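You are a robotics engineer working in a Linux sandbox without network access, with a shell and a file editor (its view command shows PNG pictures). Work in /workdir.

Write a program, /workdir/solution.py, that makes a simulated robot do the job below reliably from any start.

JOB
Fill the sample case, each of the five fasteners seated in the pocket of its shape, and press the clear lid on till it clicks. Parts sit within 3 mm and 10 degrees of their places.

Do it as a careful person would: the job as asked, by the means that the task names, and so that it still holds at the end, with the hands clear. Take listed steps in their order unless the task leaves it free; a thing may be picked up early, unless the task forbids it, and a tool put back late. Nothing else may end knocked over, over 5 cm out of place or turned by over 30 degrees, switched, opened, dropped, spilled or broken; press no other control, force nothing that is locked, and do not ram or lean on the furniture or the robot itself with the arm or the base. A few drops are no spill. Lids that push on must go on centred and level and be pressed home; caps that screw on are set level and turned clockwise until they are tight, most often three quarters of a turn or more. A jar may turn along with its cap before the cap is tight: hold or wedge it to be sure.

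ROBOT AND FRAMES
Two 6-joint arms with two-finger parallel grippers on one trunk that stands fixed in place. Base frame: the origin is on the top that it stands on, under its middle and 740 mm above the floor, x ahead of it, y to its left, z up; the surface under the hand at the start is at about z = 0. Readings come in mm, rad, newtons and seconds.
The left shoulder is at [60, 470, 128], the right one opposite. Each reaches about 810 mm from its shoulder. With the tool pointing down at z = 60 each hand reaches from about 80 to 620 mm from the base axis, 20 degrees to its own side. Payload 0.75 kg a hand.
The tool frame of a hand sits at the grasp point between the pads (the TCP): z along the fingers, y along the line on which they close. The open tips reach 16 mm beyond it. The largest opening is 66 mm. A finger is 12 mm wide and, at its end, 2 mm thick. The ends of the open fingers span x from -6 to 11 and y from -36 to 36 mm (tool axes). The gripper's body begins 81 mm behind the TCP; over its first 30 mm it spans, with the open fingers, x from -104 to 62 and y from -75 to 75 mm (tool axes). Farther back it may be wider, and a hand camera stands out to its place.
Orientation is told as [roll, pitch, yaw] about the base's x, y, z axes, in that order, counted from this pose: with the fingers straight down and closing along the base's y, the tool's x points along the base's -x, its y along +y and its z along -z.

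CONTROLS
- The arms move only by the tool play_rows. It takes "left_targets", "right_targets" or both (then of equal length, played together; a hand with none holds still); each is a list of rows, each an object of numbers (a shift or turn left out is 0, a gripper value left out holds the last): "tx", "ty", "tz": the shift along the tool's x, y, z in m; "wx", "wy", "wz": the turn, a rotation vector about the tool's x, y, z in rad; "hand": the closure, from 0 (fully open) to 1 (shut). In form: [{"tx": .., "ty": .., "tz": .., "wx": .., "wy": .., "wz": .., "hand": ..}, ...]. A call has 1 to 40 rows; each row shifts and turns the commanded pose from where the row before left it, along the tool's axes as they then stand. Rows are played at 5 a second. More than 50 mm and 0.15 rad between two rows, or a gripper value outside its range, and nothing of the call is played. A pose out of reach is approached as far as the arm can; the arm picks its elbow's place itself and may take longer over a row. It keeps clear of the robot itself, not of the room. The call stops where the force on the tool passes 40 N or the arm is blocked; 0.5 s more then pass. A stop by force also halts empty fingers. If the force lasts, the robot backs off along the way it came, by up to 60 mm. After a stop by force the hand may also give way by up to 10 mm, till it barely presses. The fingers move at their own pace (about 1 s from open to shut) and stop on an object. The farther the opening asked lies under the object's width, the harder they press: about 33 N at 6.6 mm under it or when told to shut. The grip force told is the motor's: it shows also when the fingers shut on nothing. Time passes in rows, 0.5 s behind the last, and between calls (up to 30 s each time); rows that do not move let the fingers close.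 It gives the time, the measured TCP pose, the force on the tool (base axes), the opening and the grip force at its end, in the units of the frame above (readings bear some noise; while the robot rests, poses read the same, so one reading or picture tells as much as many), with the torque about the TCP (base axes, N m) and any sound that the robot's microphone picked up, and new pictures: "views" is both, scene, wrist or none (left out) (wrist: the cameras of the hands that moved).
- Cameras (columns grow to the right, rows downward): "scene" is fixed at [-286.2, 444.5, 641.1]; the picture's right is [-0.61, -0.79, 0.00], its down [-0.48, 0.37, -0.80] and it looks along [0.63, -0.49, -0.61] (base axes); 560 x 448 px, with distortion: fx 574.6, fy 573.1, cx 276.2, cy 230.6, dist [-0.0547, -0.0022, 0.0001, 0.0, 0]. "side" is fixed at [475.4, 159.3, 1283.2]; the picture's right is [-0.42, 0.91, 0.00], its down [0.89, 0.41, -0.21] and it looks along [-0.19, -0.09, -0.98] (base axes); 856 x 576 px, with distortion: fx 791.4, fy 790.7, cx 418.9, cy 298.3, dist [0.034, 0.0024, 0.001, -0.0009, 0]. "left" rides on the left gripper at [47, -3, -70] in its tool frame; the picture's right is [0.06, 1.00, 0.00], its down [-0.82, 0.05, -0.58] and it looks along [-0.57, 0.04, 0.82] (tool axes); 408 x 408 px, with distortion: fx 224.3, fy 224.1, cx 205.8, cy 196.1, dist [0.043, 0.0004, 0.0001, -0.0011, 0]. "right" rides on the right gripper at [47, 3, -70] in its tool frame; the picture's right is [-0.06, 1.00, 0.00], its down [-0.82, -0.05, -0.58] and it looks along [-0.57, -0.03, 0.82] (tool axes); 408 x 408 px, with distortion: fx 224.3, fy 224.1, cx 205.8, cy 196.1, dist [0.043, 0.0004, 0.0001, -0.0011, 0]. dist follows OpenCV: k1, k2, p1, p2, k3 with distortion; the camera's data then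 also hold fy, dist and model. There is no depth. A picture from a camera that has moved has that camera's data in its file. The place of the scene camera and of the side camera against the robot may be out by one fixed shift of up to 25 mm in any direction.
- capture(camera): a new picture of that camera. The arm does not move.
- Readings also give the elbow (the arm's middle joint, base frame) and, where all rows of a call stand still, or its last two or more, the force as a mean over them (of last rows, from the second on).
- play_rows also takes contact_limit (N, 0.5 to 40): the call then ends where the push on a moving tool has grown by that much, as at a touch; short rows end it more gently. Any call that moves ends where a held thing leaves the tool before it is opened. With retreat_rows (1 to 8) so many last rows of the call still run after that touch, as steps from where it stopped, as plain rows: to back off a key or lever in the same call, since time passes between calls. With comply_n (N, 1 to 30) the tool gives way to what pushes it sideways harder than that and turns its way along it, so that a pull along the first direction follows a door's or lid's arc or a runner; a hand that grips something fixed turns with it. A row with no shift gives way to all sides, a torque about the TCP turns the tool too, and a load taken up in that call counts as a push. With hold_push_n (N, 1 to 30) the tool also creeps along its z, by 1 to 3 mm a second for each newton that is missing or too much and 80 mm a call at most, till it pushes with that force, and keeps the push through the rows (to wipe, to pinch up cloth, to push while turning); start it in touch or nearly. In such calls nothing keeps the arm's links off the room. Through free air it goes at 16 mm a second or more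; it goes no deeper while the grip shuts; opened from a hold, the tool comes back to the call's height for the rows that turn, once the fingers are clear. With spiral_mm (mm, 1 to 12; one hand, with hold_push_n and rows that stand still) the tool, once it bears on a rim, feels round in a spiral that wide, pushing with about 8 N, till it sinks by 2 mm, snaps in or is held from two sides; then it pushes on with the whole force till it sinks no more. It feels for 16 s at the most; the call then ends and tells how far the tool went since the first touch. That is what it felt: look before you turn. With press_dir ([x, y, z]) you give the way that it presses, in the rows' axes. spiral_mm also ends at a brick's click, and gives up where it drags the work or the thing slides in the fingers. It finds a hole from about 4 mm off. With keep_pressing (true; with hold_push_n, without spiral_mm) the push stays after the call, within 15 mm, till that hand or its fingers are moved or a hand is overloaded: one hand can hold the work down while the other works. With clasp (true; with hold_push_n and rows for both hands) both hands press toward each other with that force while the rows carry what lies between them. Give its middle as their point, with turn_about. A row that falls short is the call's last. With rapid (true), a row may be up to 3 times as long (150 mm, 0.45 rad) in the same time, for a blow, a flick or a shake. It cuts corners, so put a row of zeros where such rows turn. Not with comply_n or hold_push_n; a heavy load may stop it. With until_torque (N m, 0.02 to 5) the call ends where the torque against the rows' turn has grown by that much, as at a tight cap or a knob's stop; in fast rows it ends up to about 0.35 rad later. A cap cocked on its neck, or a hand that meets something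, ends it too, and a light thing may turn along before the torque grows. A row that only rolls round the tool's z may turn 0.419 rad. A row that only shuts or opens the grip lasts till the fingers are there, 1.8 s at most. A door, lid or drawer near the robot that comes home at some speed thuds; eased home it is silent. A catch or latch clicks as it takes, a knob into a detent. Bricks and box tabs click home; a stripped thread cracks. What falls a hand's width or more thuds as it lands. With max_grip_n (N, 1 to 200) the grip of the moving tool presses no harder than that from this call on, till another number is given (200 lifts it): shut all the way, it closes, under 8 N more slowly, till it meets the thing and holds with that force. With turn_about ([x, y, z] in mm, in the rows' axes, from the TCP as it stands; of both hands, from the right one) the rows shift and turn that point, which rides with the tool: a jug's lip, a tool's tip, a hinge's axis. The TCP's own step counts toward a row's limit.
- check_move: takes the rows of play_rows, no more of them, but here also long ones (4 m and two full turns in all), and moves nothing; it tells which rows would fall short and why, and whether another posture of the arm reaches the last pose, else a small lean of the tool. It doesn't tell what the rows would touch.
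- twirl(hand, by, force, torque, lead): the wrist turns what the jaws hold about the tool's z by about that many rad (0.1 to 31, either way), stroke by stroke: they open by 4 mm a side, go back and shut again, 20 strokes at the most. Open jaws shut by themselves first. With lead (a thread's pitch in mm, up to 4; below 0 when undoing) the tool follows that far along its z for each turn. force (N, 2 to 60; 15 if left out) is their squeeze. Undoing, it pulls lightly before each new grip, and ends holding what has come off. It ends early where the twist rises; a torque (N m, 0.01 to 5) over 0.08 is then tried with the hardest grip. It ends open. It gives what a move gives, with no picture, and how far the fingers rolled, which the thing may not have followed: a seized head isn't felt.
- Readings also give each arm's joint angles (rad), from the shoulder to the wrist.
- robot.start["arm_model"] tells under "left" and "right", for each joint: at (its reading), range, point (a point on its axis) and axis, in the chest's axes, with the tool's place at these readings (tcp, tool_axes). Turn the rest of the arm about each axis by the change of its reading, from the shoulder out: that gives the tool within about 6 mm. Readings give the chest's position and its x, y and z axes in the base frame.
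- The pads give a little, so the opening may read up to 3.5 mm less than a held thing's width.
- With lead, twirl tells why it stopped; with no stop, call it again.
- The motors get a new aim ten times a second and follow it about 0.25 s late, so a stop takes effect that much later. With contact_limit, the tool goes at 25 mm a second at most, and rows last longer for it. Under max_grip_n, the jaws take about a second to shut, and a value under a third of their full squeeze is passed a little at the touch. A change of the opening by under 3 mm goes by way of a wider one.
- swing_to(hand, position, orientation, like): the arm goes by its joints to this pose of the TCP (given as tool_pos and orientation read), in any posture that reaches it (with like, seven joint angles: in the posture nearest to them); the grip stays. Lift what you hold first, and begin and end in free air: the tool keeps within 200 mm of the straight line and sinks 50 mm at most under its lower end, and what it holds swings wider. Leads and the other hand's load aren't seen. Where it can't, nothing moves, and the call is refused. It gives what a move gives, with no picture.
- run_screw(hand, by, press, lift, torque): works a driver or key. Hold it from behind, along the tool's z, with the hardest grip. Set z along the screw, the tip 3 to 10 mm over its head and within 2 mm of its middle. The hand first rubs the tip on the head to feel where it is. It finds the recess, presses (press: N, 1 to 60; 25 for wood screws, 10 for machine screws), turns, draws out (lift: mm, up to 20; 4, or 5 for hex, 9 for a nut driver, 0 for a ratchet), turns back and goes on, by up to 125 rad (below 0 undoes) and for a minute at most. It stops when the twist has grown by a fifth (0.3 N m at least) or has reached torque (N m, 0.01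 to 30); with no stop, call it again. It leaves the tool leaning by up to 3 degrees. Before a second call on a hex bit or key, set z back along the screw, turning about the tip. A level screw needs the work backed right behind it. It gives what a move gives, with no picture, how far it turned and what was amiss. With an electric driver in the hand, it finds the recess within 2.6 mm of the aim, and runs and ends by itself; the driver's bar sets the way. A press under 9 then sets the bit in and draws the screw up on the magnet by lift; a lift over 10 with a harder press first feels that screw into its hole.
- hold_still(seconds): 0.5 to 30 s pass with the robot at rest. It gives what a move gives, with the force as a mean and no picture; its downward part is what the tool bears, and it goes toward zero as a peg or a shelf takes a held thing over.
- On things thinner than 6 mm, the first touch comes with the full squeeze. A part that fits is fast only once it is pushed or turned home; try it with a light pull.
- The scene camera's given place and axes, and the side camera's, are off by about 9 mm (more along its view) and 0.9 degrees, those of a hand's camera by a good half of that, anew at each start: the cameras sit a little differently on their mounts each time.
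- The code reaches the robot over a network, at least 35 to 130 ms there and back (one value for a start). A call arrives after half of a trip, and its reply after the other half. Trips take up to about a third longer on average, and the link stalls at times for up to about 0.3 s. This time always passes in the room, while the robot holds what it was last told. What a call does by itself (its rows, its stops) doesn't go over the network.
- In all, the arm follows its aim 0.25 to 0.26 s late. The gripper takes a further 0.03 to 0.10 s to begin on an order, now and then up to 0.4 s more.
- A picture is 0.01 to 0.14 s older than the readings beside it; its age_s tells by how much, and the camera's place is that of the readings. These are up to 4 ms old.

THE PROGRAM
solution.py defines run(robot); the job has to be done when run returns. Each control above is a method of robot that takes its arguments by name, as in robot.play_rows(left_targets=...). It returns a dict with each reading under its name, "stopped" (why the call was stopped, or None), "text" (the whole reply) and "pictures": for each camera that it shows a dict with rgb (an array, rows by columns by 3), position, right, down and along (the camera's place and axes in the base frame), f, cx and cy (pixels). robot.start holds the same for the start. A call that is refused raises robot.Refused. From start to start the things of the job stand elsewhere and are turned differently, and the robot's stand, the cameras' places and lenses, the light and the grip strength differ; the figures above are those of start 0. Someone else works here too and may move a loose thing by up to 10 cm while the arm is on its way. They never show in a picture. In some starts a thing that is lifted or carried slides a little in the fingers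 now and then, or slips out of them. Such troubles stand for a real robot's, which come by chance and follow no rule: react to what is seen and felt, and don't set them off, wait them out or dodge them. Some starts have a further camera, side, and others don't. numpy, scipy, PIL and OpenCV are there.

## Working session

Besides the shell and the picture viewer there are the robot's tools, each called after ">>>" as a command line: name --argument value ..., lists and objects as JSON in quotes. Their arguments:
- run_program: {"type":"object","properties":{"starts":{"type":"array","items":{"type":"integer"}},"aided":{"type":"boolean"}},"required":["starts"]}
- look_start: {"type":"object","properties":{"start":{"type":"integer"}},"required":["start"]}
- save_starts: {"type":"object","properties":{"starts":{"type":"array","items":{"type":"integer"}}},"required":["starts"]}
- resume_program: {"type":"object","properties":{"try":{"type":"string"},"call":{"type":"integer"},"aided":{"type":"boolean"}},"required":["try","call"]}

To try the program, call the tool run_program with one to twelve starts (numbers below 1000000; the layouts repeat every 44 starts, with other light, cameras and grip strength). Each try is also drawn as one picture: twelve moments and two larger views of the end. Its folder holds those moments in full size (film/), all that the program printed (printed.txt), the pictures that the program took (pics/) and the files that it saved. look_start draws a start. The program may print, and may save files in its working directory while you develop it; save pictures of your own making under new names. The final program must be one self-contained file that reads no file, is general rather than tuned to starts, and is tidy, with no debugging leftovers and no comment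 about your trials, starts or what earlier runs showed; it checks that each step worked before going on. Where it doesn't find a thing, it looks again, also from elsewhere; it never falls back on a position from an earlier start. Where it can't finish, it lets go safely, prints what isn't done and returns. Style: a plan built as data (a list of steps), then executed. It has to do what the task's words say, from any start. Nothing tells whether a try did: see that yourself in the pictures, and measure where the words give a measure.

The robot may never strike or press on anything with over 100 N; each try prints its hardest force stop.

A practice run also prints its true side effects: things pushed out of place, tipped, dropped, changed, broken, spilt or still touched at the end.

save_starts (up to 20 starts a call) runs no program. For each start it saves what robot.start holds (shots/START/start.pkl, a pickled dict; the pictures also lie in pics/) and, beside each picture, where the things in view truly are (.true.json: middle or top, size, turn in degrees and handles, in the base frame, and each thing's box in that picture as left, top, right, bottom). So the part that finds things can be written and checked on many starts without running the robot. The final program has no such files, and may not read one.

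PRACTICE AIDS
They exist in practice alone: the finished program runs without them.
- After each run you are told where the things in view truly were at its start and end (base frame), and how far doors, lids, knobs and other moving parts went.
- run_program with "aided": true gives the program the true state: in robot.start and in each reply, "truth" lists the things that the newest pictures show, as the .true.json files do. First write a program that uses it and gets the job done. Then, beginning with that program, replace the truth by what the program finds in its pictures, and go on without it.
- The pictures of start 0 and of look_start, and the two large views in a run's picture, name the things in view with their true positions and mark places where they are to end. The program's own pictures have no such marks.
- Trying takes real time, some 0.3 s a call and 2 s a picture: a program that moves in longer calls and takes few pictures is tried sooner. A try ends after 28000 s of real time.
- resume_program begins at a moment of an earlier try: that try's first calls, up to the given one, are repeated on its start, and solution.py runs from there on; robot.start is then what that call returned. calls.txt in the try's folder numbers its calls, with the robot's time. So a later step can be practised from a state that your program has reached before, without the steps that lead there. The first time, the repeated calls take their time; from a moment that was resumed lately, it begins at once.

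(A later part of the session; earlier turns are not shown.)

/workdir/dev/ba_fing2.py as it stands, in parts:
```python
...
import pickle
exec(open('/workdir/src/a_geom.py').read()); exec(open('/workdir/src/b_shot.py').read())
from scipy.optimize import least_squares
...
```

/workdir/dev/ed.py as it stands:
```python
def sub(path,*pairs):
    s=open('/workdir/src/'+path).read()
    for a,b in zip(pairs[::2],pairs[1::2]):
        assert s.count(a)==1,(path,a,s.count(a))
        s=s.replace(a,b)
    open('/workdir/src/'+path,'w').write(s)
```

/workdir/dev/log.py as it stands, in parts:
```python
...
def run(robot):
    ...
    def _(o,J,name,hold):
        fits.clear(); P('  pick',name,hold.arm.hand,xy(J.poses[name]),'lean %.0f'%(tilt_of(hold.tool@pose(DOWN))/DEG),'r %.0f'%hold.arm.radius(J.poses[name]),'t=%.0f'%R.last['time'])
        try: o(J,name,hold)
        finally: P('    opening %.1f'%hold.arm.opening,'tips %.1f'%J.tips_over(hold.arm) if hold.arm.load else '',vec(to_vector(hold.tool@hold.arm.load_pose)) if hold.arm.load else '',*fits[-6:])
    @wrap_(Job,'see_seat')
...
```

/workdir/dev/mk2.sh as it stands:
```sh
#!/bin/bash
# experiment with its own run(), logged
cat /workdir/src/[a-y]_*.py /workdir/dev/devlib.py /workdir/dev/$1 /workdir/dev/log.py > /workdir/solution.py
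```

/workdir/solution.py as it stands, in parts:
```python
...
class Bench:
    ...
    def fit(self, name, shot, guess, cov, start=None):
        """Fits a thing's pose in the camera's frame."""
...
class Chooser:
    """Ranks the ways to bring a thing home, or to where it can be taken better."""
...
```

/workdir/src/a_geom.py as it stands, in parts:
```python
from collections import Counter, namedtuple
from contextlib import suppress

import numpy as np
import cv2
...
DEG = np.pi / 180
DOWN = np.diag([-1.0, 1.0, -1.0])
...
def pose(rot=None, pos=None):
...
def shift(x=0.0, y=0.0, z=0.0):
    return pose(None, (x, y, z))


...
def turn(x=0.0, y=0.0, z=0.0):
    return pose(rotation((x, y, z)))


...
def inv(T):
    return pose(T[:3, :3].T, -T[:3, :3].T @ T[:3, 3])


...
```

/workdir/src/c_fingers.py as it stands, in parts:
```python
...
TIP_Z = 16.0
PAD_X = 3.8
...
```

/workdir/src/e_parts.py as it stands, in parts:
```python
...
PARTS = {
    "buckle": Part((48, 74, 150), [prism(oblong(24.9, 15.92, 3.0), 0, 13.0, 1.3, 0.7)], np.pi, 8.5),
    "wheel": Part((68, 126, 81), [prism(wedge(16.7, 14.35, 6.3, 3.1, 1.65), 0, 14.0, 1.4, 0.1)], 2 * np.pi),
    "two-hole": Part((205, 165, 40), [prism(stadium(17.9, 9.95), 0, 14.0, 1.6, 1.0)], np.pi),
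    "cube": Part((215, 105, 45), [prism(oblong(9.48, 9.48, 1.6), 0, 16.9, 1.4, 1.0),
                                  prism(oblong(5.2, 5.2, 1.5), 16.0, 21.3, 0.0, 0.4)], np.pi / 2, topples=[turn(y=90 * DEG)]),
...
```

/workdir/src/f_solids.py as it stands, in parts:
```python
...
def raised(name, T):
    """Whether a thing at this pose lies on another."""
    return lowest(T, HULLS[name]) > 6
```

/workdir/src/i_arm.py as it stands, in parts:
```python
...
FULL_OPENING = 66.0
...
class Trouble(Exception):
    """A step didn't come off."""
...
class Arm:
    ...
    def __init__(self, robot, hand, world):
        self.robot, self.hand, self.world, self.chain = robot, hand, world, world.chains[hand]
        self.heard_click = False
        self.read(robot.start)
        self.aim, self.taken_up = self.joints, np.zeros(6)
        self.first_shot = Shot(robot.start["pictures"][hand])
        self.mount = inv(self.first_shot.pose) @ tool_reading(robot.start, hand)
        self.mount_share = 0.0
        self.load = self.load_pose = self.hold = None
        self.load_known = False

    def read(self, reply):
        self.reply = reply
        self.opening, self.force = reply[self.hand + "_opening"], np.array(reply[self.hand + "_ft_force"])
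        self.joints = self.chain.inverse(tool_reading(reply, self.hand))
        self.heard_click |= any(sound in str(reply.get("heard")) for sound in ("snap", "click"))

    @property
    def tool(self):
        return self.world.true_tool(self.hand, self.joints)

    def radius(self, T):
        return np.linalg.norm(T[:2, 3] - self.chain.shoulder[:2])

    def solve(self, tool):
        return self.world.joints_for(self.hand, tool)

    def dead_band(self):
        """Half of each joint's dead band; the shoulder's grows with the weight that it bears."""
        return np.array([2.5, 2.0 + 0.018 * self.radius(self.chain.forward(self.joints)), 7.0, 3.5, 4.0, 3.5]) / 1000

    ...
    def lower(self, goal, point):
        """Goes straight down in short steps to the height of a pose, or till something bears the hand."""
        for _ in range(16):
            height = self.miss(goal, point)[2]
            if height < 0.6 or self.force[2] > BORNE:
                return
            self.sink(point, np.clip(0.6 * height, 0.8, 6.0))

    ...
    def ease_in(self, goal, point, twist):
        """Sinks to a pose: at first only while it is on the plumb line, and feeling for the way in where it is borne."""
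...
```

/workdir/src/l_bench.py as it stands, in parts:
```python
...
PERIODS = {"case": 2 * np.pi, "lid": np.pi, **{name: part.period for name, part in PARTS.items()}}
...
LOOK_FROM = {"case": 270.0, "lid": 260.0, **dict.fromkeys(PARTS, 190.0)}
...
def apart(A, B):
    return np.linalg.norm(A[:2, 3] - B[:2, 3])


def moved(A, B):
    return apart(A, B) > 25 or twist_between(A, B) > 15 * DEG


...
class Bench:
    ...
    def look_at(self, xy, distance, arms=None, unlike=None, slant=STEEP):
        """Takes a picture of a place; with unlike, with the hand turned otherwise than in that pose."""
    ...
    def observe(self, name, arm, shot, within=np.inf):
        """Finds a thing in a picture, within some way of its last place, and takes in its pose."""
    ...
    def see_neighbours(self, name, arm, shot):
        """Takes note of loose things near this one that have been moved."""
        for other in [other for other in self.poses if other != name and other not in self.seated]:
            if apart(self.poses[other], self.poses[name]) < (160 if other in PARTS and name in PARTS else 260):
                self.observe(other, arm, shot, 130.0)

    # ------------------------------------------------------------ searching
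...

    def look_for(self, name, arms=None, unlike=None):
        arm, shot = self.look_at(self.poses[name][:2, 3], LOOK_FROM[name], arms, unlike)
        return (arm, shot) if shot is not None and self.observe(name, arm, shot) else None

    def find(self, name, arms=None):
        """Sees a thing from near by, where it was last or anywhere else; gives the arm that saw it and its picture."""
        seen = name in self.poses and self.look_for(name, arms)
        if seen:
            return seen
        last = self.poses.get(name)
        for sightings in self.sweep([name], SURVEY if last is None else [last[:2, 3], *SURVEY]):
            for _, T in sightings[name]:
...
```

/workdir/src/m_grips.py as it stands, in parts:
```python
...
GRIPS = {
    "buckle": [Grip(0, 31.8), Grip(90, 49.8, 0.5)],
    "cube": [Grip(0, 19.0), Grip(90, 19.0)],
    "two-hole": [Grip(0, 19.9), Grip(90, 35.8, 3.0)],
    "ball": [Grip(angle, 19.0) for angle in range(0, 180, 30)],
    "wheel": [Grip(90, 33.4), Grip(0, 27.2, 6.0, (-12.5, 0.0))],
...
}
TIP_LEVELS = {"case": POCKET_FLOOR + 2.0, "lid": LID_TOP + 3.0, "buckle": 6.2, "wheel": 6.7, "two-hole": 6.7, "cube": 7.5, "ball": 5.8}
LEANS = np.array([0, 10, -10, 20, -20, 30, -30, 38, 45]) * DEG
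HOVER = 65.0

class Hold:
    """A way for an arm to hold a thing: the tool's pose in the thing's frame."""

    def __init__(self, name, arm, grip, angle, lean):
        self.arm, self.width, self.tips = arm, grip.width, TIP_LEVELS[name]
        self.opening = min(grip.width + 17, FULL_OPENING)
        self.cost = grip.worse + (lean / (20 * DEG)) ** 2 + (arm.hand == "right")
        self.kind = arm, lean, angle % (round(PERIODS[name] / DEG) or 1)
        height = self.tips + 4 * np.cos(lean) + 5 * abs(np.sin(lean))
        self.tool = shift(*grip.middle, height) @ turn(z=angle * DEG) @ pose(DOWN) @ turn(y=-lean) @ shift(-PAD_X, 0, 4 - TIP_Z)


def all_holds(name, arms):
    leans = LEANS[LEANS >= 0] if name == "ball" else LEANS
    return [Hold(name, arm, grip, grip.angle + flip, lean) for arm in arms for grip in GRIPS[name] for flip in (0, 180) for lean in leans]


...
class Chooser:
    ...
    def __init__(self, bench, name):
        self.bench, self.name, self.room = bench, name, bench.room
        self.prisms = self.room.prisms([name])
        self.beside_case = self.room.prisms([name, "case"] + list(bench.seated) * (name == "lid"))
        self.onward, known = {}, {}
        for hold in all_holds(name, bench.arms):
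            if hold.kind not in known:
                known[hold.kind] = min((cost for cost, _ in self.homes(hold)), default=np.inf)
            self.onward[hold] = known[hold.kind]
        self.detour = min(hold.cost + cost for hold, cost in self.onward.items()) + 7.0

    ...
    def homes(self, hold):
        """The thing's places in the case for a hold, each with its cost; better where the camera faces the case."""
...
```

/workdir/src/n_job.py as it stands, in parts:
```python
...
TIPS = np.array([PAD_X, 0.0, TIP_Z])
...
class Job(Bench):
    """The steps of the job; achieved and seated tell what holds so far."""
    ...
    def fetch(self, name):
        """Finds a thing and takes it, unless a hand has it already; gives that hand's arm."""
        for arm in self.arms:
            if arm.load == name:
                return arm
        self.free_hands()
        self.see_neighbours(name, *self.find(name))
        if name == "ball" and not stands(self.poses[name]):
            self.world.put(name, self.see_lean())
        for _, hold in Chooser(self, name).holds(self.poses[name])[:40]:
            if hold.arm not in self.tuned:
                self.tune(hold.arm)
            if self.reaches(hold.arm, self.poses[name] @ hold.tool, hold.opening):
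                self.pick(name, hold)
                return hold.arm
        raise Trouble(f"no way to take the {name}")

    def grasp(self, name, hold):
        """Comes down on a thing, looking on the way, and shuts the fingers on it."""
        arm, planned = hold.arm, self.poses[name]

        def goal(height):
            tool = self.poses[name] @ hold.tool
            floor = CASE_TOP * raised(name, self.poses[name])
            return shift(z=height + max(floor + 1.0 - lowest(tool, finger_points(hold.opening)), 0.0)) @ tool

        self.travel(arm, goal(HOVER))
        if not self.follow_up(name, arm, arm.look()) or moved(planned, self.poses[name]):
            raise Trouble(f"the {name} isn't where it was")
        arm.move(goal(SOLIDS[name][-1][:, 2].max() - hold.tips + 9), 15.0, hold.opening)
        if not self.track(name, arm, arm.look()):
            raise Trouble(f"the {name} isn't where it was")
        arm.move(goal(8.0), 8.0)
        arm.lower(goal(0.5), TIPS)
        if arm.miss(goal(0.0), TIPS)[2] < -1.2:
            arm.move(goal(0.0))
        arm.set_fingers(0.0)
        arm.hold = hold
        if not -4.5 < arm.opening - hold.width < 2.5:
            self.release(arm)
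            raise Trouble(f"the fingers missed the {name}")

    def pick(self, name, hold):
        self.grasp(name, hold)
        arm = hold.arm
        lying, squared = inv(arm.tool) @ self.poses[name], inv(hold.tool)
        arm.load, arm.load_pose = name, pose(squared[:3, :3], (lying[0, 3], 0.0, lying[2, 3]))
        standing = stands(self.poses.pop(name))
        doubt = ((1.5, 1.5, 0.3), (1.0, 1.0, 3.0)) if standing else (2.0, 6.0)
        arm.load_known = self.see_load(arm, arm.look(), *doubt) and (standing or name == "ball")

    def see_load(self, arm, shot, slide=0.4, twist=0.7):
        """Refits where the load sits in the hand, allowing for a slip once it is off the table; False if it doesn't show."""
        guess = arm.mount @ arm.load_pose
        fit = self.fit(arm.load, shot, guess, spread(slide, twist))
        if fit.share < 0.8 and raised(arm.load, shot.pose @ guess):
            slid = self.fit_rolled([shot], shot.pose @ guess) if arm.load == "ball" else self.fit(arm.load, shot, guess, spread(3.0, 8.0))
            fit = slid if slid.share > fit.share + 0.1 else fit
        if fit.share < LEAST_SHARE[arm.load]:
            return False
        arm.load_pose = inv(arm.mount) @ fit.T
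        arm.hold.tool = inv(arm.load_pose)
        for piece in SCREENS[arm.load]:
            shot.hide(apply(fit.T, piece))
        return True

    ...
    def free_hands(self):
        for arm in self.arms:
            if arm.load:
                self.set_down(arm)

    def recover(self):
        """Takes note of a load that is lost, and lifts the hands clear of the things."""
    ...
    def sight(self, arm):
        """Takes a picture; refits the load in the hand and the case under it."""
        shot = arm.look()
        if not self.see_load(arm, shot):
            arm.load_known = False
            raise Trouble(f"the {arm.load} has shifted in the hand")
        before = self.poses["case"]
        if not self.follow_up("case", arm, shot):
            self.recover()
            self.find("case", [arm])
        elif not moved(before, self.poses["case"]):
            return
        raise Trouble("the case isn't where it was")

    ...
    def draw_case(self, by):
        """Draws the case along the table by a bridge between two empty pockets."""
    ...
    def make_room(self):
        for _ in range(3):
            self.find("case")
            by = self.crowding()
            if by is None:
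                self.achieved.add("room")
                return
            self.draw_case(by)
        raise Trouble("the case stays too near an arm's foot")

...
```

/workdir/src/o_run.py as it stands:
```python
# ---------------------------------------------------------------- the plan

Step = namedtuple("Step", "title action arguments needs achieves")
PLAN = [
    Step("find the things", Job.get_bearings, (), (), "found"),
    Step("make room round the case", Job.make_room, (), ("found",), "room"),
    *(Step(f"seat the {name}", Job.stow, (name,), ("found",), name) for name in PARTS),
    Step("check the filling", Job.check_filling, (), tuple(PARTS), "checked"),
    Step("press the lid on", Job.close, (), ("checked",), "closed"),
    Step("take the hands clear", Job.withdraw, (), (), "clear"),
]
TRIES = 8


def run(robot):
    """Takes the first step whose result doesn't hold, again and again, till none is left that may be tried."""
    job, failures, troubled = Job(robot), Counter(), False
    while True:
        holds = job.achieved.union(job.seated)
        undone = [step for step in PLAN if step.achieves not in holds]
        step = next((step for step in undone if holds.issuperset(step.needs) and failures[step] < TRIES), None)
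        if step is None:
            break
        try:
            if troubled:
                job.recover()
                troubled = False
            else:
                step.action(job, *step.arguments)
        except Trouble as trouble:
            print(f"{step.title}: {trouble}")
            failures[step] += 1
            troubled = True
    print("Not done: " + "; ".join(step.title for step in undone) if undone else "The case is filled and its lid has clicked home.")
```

```bash
cd /workdir/dev; cat > ed1.py <<'E'
from ed import sub
sub('m_grips.py','"ball": 5.8}','"ball": 6.1}',
'''    """A way for an arm to hold a thing: the tool's pose in the thing's frame."""

    def __init__(self, name, arm, grip, angle, lean):
        self.arm, self.width, self.tips = arm, grip.width, TIP_LEVELS[name]
        self.opening = min(grip.width + 17, FULL_OPENING)
        self.cost = grip.worse + (lean / (20 * DEG)) ** 2 + (arm.hand == "right")
        self.kind = arm, lean, angle % (round(PERIODS[name] / DEG) or 1)
        height = self.tips + 4 * np.cos(lean) + 5 * abs(np.sin(lean))
        self.tool = shift(*grip.middle, height) @ turn(z=angle * DEG) @ pose(DOWN) @ turn(y=-lean) @ shift(-PAD_X, 0, 4 - TIP_Z)


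def all_holds(name, arms):
    leans = LEANS[LEANS >= 0] if name == "ball" else LEANS
    return [Hold(name, arm, grip, grip.angle + flip, lean) for arm in arms for grip in GRIPS[name] for flip in (0, 180) for lean in leans]
''','''    """A way for an arm to hold a thing: the tool's pose in the thing's frame. A skew hold only serves to move it to a better place."""

    def __init__(self, name, arm, grip, flip, lean, skew):
        self.arm, self.width, self.skew, self.tips = arm, grip.width, skew, TIP_LEVELS[name]
        self.play = (grip.width + 12 * abs(np.sin(skew))) / np.cos(skew) - grip.width
        self.opening = min(grip.width + self.play + 17, FULL_OPENING)
        self.cost = grip.worse + (lean / (20 * DEG)) ** 2 + (arm.hand == "right") + 30 * abs(skew)
        self.kind = arm, lean, (grip.angle + flip) % (round(PERIODS[name] / DEG) or 1)
        height = self.tips + 4 * np.cos(lean) + 5 * abs(np.sin(lean))
        heading = turn(z=(grip.angle + flip) * DEG + skew)
        self.tool = shift(*grip.middle, height) @ heading @ pose(DOWN) @ turn(y=-lean) @ shift(-PAD_X, 0, 4 - TIP_Z)


def all_holds(name, arms):
    leans, skews = LEANS[LEANS >= 0] if name == "ball" else LEANS, [0.0] if name in ("ball", "case") else SKEWS
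    holds = [Hold(name, *way) for way in product(arms, GRIPS[name], (0, 180), leans, skews)]
    return [hold for hold in holds if hold.width + hold.play < FULL_OPENING - 8]
''','HOVER = 65.0','SKEWS = np.array([0, 27, -27]) * DEG\nHOVER = 65.0',
'''            if hold.kind not in known:
                known[hold.kind] = min((cost for cost, _ in self.homes(hold)), default=np.inf)
            self.onward[hold] = known[hold.kind]
''','''            if hold.kind not in known and not hold.skew:
                known[hold.kind] = min((cost for cost, _ in self.homes(hold)), default=np.inf)
            self.onward[hold] = np.inf if hold.skew else known[hold.kind]
''')
sub('a_geom.py','from contextlib import suppress\n','from contextlib import suppress\nfrom itertools import product\n')
sub('l_bench.py','''        """Takes note of loose things near this one that have been moved."""
        for other in [other for other in self.poses if other != name and other not in self.seated]:
            if apart(self.poses[other], self.poses[name]) < (160 if other in PARTS and name in PARTS else 260):
                self.observe(other, arm, shot, 130.0)
''','''        """Takes note of loose things near this one that have been moved; the large ones get a look of their own if need be."""
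        for other in [other for other in self.poses if other != name and other not in self.seated]:
            if apart(self.poses[other], self.poses[name]) < (160 if other in PARTS and name in PARTS else 280):
                if not self.observe(other, arm, shot, 130.0) and other not in PARTS:
                    with suppress(Trouble):
                        self.find(other)
''',
'''    def look_for(self, name, arms=None, unlike=None):
        arm, shot = self.look_at(self.poses[name][:2, 3], LOOK_FROM[name], arms, unlike)
        return (arm, shot) if shot is not None and self.observe(name, arm, shot) else None
''','''    def look_for(self, name, arms=None, unlike=None):
        """Looks at a thing's last place, from a second side if need be; gives the arm that saw it and its picture, or None."""
        for _ in range(2):
            arm, shot = self.look_at(self.poses[name][:2, 3], LOOK_FROM[name], arms, unlike)
            if shot is None:
                break
            if self.observe(name, arm, shot):
                return arm, shot
            unlike = arm.tool
        return None
''')
sub('n_job.py','''        arm.lower(goal(0.5), TIPS)
        if arm.miss''','''        if raised(name, self.poses[name]):
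            arm.ease_in(goal(0.0), TIPS, 0.03)
        arm.lower(goal(0.5), TIPS)
        if arm.miss''',
'< 2.5:\n            self.release','< hold.play + 2.5:\n            self.release',
'inv(arm.tool) @ self.poses[name], inv(hold.tool)','inv(arm.tool) @ self.poses[name], inv(hold.tool) @ turn(z=hold.skew)',
'and (standing or name == "ball")','and (standing or name == "ball") and not hold.skew',
'''        raise Trouble("the case isn't where it was")''','''        self.achieved.discard("room")
        raise Trouble("the case isn't where it was")''',
'''                return
            self.draw_case(by)''','''                return
            self.free_hands()
            self.draw_case(by)''')
open('/workdir/src/o_run.py','w').write('''# ---------------------------------------------------------------- the plan

# Steps of one stage may be taken in any order. A step waits for the results that it needs.
Step = namedtuple("Step", "stage title action arguments needs achieves")
PLAN = [
    Step(1, "find the things", Job.get_bearings, (), (), "found"),
    Step(2, "make room round the case", Job.make_room, (), ("found",), "room"),
    *(Step(3, f"seat the {name}", Job.stow, (name,), ("found",), name) for name in PARTS),
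    Step(4, "check the filling", Job.check_filling, (), tuple(PARTS), "checked"),
    Step(5, "press the lid on", Job.close, (), ("checked",), "closed"),
    Step(6, "take the hands clear", Job.withdraw, (), (), "clear"),
]
TRIES = 8


def run(robot):
    """Takes the first step whose result doesn't hold, again and again, till none is left that may be tried."""
    job, failures, troubled = Job(robot), Counter(), False
    while True:
        holds = job.achieved.union(job.seated)
        undone = [step for step in PLAN if step.achieves not in holds]
        possible = [step for step in undone if holds.issuperset(step.needs) and failures[step] < TRIES]
        if not possible:
            break
        step = min(possible, key=lambda step: (step.stage, failures[step] // 3))
        try:
            if troubled:
                job.recover()
                troubled = False
            else:
                step.action(job, *step.arguments)
        except Trouble as trouble:
            print(f"{step.title}: {trouble}")
            failures[step] += 1
            troubled = True
    print("Not done: " + "; ".join(step.title for step in undone) if undone else "The case is filled and its lid has clicked home.")
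''')
E
python3 ed1.py; tail -c 50 ../src/n_job.py | xxd | tail -2; (timeout 560 python3 t71.py 0 > /tmp/m0 & timeout 560 python3 t71.py 1 > /tmp/m1; wait); cat /tmp/m0 /tmp/m1
```

```text
0 moved cube | no hold: cube [563. 250.] yaw 69 r [549, 878] fixed furn -7
0 moved cube | no hold: cube [573. 260.] yaw 59 r [554, 892] fixed furn -17
0 moved cube | no hold: cube [561. 273.] yaw 54 r [538, 897] fixed furn -6
0 moved cube | no hold: cube [598. 272.] yaw 67 r [573, 916] fixed furn -42
4 moved ball | no hold: ball [553.  78.] yaw -44 r [630, 737] fixed furn 11
12 moved cube | no hold: cube [541. 339.] yaw -124 r [499, 941] fixed furn 11
14 moved cube | no hold: cube [580. 261.] yaw -91 r [560, 897] fixed furn -24
18 moved wheel | no hold: wheel [522. 280.] yaw -64 r [499, 881] fixed furn -0
18 moved wheel | no hold: wheel [514. 296.] yaw -70 r [486, 890] fixed furn 9
{'case': 102, 'lid': 79, 'buckle': 171, 'wheel': 183, 'two-hole': 165, 'cube': 158, 'ball': 169} 1027 {'fixed': 9}
5 moved buckle | no hold: buckle [591.  13.] yaw 17 r [700, 718] fixed furn 25
15 moved buckle | no hold: buckle [507. 134.] yaw -66 r [559, 751] lid furn 54
19 moved lid | no hold: ball [531.  13.] yaw 163 r [656, 675] lid furn 51
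19 moved ball | no hold: ball [577.  37.] yaw 173 r [674, 725] fixed furn 2
21 moved two-hole | no hold: two-hole [569. 130.] yaw -127 r [612, 787] fixed furn -7
21 moved cube | no hold: cube [555. 291.] yaw 114 r [526, 907] fixed furn 0
21 moved cube | no hold: cube [541. 364.] yaw 111 r [493, 963] fixed furn 11
21 moved cube | no hold: cube [555. 367.] yaw 105 r [505, 972] fixed furn -3
31 moved cube | no hold: cube [521. 275.] yaw 69 r [500, 876] fixed furn -13
31 moved cube | no hold: cube [501. 136.] yaw 80 r [554, 750] fixed furn 12
31 moved cube | no hold: cube [515. 278.] yaw 77 r [494, 875] fixed furn -7
41 moved two-hole | no hold: two-hole [623.  22.] yaw -51 r [719, 748] fixed furn 14
{'case': 114, 'lid': 121, 'buckle': 154, 'wheel': 180, 'two-hole': 158, 'cube': 175, 'ball': 169} 1071 {'fixed': 10, 'lid': 2}bash: xxd: command not found
```

```bash
cd /workdir/dev; grep -A3 "pick wheel" ../runs/037_start37/exp.txt | cut -c1-170; cat > ed1.py <<'E'
from ed import sub
sub('i_arm.py','self.load = self.load_pose = self.hold = None','self.load = self.hold = None',
'''    def radius(self, T):''','''    @property
    def load_pose(self):
        """The pose of what the hand holds, in the tool's frame."""
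        return inv(self.hold.tool)

    def radius(self, T):''')
sub('n_job.py','arm.load, arm.load_pose = name, pose(squared[:3, :3], (lying[0, 3], 0.0, lying[2, 3]))','arm.load, hold.tool = name, inv(pose(squared[:3, :3], (lying[0, 3], 0.0, lying[2, 3])))',
'''        arm.load_pose = inv(arm.mount) @ fit.T
        arm.hold.tool = inv(arm.load_pose)
''','''        arm.hold.tool = inv(fit.T) @ arm.mount
''')
E
python3 ed1.py; cat > e23.py <<'E'


_holds=Chooser.holds; _done=set()
def holds(self,at):
    out=_holds(self,at)
    if self.name in _done or self.name=='ball': return out
    _done.add(self.name); print('skew for',self.name)
    return [x for x in out if x[1].skew]
Chooser.holds=holds
E
bash mk2.sh e23.py; python3 -c "import ast;ast.parse(open('/workdir/solution.py').read())"; sed -i "s/,vec(to_vector(hold.tool@hold.arm.load_pose)) if hold.arm.load else ''/,'skew %.0f'%(hold.skew\/DEG),'w %.0f'%hold.width/" log.py; bash mk2.sh e23.py
```

```text
111   pick wheel left (156,371,0,-49°) lean 30 r 138 t=137
122     opening 26.6 tips 6.8 [ 0.00  0.00  0.00  0.00  0.00  0.00] whee 1.00/99 whee 0.99/144 whee 0.93/118
125     sight  slid [-0.08 -0.07  0.23  0.03 -0.28  0.23] F-1 tips 6.7 whee 1.00/127 case 0.97/70
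127     sight [ 0.20 -0.39 25.68 -0.40  0.24 -0.03] [ 0.02 -0.21 25.60 -0.35  0.01  0.16] F3 tips 6.5 whee 0.93/117 case 0.91/52
```

>>> run_program --starts '[41,0,12]' --aided true

```text
start 41: the program ran to its end; ended at 748 s after 562 calls; force stops 0; side effects: none; picture: runs/038_start41/film.png
truly, at the start (base frame, mm): sample case middle [222.0, 85.0, 11.0], turned 43.0 degrees; two-hole stopper middle [555.0, 9.0, 7.0], turned -42.0 degrees; ball stopper middle [521.0, -142.0, 11.0], turned -3.0 degrees; wheel stopper middle [163.0, 245.0, 7.0], turned 161.0 degrees; strap buckle middle [423.0, -52.0, 7.0], turned 49.0 degrees; cube stopper middle [333.0, 314.0, 11.0], turned -68.0 degrees; case lid middle [417.0, 104.0, 25.0], turned 88.0 degrees; scrap tray middle [335.0, -280.0, 13.0], turned -90.0 degrees; stock carton middle [655.0, 150.0, 50.0], turned -93.0 degrees; dispenser foot middle [325.0, -480.0, 49.0], turned -90.0 degrees
truly, at the end (base frame, mm): sample case middle [222.0, 84.0, 11.0], turned 42.0 degrees; two-hole stopper middle [194.0, 23.0, 22.0], turned 42.0 degrees; ball stopper middle [238.0, 64.0, 26.0], turned 47.0 degrees; wheel stopper middle [286.0, 107.0, 22.0], turned 42.0 degrees; strap buckle middle [159.0, 61.0, 22.0], turned 42.0 degrees; cube stopper middle [250.0, 145.0, 26.0], turned 132.0 degrees; case lid middle [222.0, 84.0, 34.0], turned 42.0 degrees; dispenser foot middle [325.0, -480.0, 49.0], turned -90.0 degrees; scrap tray middle [335.0, -280.0, 13.0], turned -90.0 degrees; leaflet middle [604.0, -480.0, 133.0], turned -90.0 degrees; spool middle [305.0, -650.0, 29.0], turned -90.0 degrees; stock carton middle [645.0, 420.0, 60.0], turned -88.0 degrees; empty spool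 middle [415.0, -720.0, 29.0], turned -90.0 degrees; stock carton middle [655.0, 149.0, 50.0], turned -93.0 degrees
skew for buckle
skew for wheel
seat the wheel: the wheel isn't where it was
skew for two-hole
seat the two-hole: the fingers missed the two-hole
skew for cube
skew for lid
The case is filled and its lid has clicked home.

start 0: the program ran to its end; ended at 759 s after 603 calls; force stops 0; side effects: none; picture: runs/038_start0/film.png
truly, at the start (base frame, mm): sample case middle [331.0, 87.0, 11.0], turned -101.0 degrees; two-hole stopper middle [422.0, 258.0, 7.0], turned 169.0 degrees; ball stopper middle [358.0, -152.0, 11.0], turned 45.0 degrees; wheel stopper middle [249.0, 350.0, 7.0], turned -31.0 degrees; strap buckle middle [152.0, 162.0, 7.0], turned -61.0 degrees; cube stopper middle [510.0, 232.0, 11.0], turned 61.0 degrees; case lid middle [481.0, 93.0, 25.0], turned -89.0 degrees; scrap tray middle [335.0, -280.0, 13.0], turned -90.0 degrees; stock carton middle [655.0, 150.0, 50.0], turned -93.0 degrees; stock carton middle [645.0, 420.0, 60.0], turned -88.0 degrees; dispenser foot middle [325.0, -480.0, 49.0], turned -90.0 degrees
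truly, at the end (base frame, mm): sample case middle [322.0, 87.0, 11.0], turned -97.0 degrees; two-hole stopper middle [303.0, 152.0, 22.0], turned -97.0 degrees; ball stopper middle [297.0, 88.0, 26.0], turned 9.0 degrees; wheel stopper middle [289.0, 29.0, 22.0], turned -97.0 degrees; strap buckle middle [355.0, 145.0, 22.0], turned 82.0 degrees; cube stopper middle [340.0, 23.0, 26.0], turned 82.0 degrees; case lid middle [322.0, 87.0, 34.0], turned 83.0 degrees; dispenser foot middle [325.0, -480.0, 49.0], turned -90.0 degrees; scrap tray middle [335.0, -280.0, 13.0], turned -90.0 degrees; leaflet middle [604.0, -480.0, 133.0], turned -90.0 degrees; spool middle [305.0, -650.0, 29.0], turned -90.0 degrees; stock carton middle [645.0, 420.0, 60.0], turned -88.0 degrees; empty spool middle [415.0, -720.0, 29.0], turned -90.0 degrees; stock carton middle [655.0, 150.0, 50.0], turned -93.0 degrees
skew for buckle
skew for wheel
skew for two-hole
skew for cube
skew for lid
The case is filled and its lid has clicked home.

start 12: the program ran to its end; ended at 735 s after 594 calls; force stops 0; side effects: none; picture: runs/038_start12/film.png
truly, at the start (base frame, mm): sample case middle [217.0, 92.0, 11.0], turned 178.0 degrees; two-hole stopper middle [280.0, -87.0, 7.0], turned 129.0 degrees; ball stopper middle [260.0, 249.0, 11.0], turned 57.0 degrees; wheel stopper middle [370.0, 337.0, 7.0], turned -176.0 degrees; strap buckle middle [502.0, -31.0, 7.0], turned 125.0 degrees; cube stopper middle [447.0, 362.0, 11.0], turned -127.0 degrees; case lid middle [496.0, 136.0, 25.0], turned -94.0 degrees; scrap tray middle [335.0, -280.0, 13.0], turned -90.0 degrees; stock carton middle [655.0, 150.0, 50.0], turned -93.0 degrees; stock carton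 middle [645.0, 420.0, 60.0], turned -88.0 degrees
truly, at the end (base frame, mm): sample case middle [216.0, 93.0, 11.0], turned 178.0 degrees; two-hole stopper middle [279.0, 116.0, 22.0], turned 179.0 degrees; ball stopper middle [216.0, 119.0, 26.0], turned -109.0 degrees; wheel stopper middle [155.0, 121.0, 22.0], turned 178.0 degrees; strap buckle middle [277.0, 65.0, 22.0], turned 178.0 degrees; cube stopper middle [153.0, 68.0, 26.0], turned 178.0 degrees; case lid middle [216.0, 93.0, 34.0], turned -2.0 degrees; dispenser foot middle [325.0, -480.0, 49.0], turned -90.0 degrees; scrap tray middle [335.0, -280.0, 13.0], turned -90.0 degrees; leaflet middle [604.0, -480.0, 133.0], turned -90.0 degrees; spool middle [305.0, -650.0, 29.0], turned -90.0 degrees; stock carton middle [645.0, 420.0, 60.0], turned -88.0 degrees; empty spool middle [415.0, -720.0, 29.0], turned -90.0 degrees; stock carton middle [655.0, 150.0, 50.0], turned -93.0 degrees
skew for buckle
skew for wheel
skew for two-hole
skew for cube
skew for lid
The case is filled and its lid has clicked home.
```

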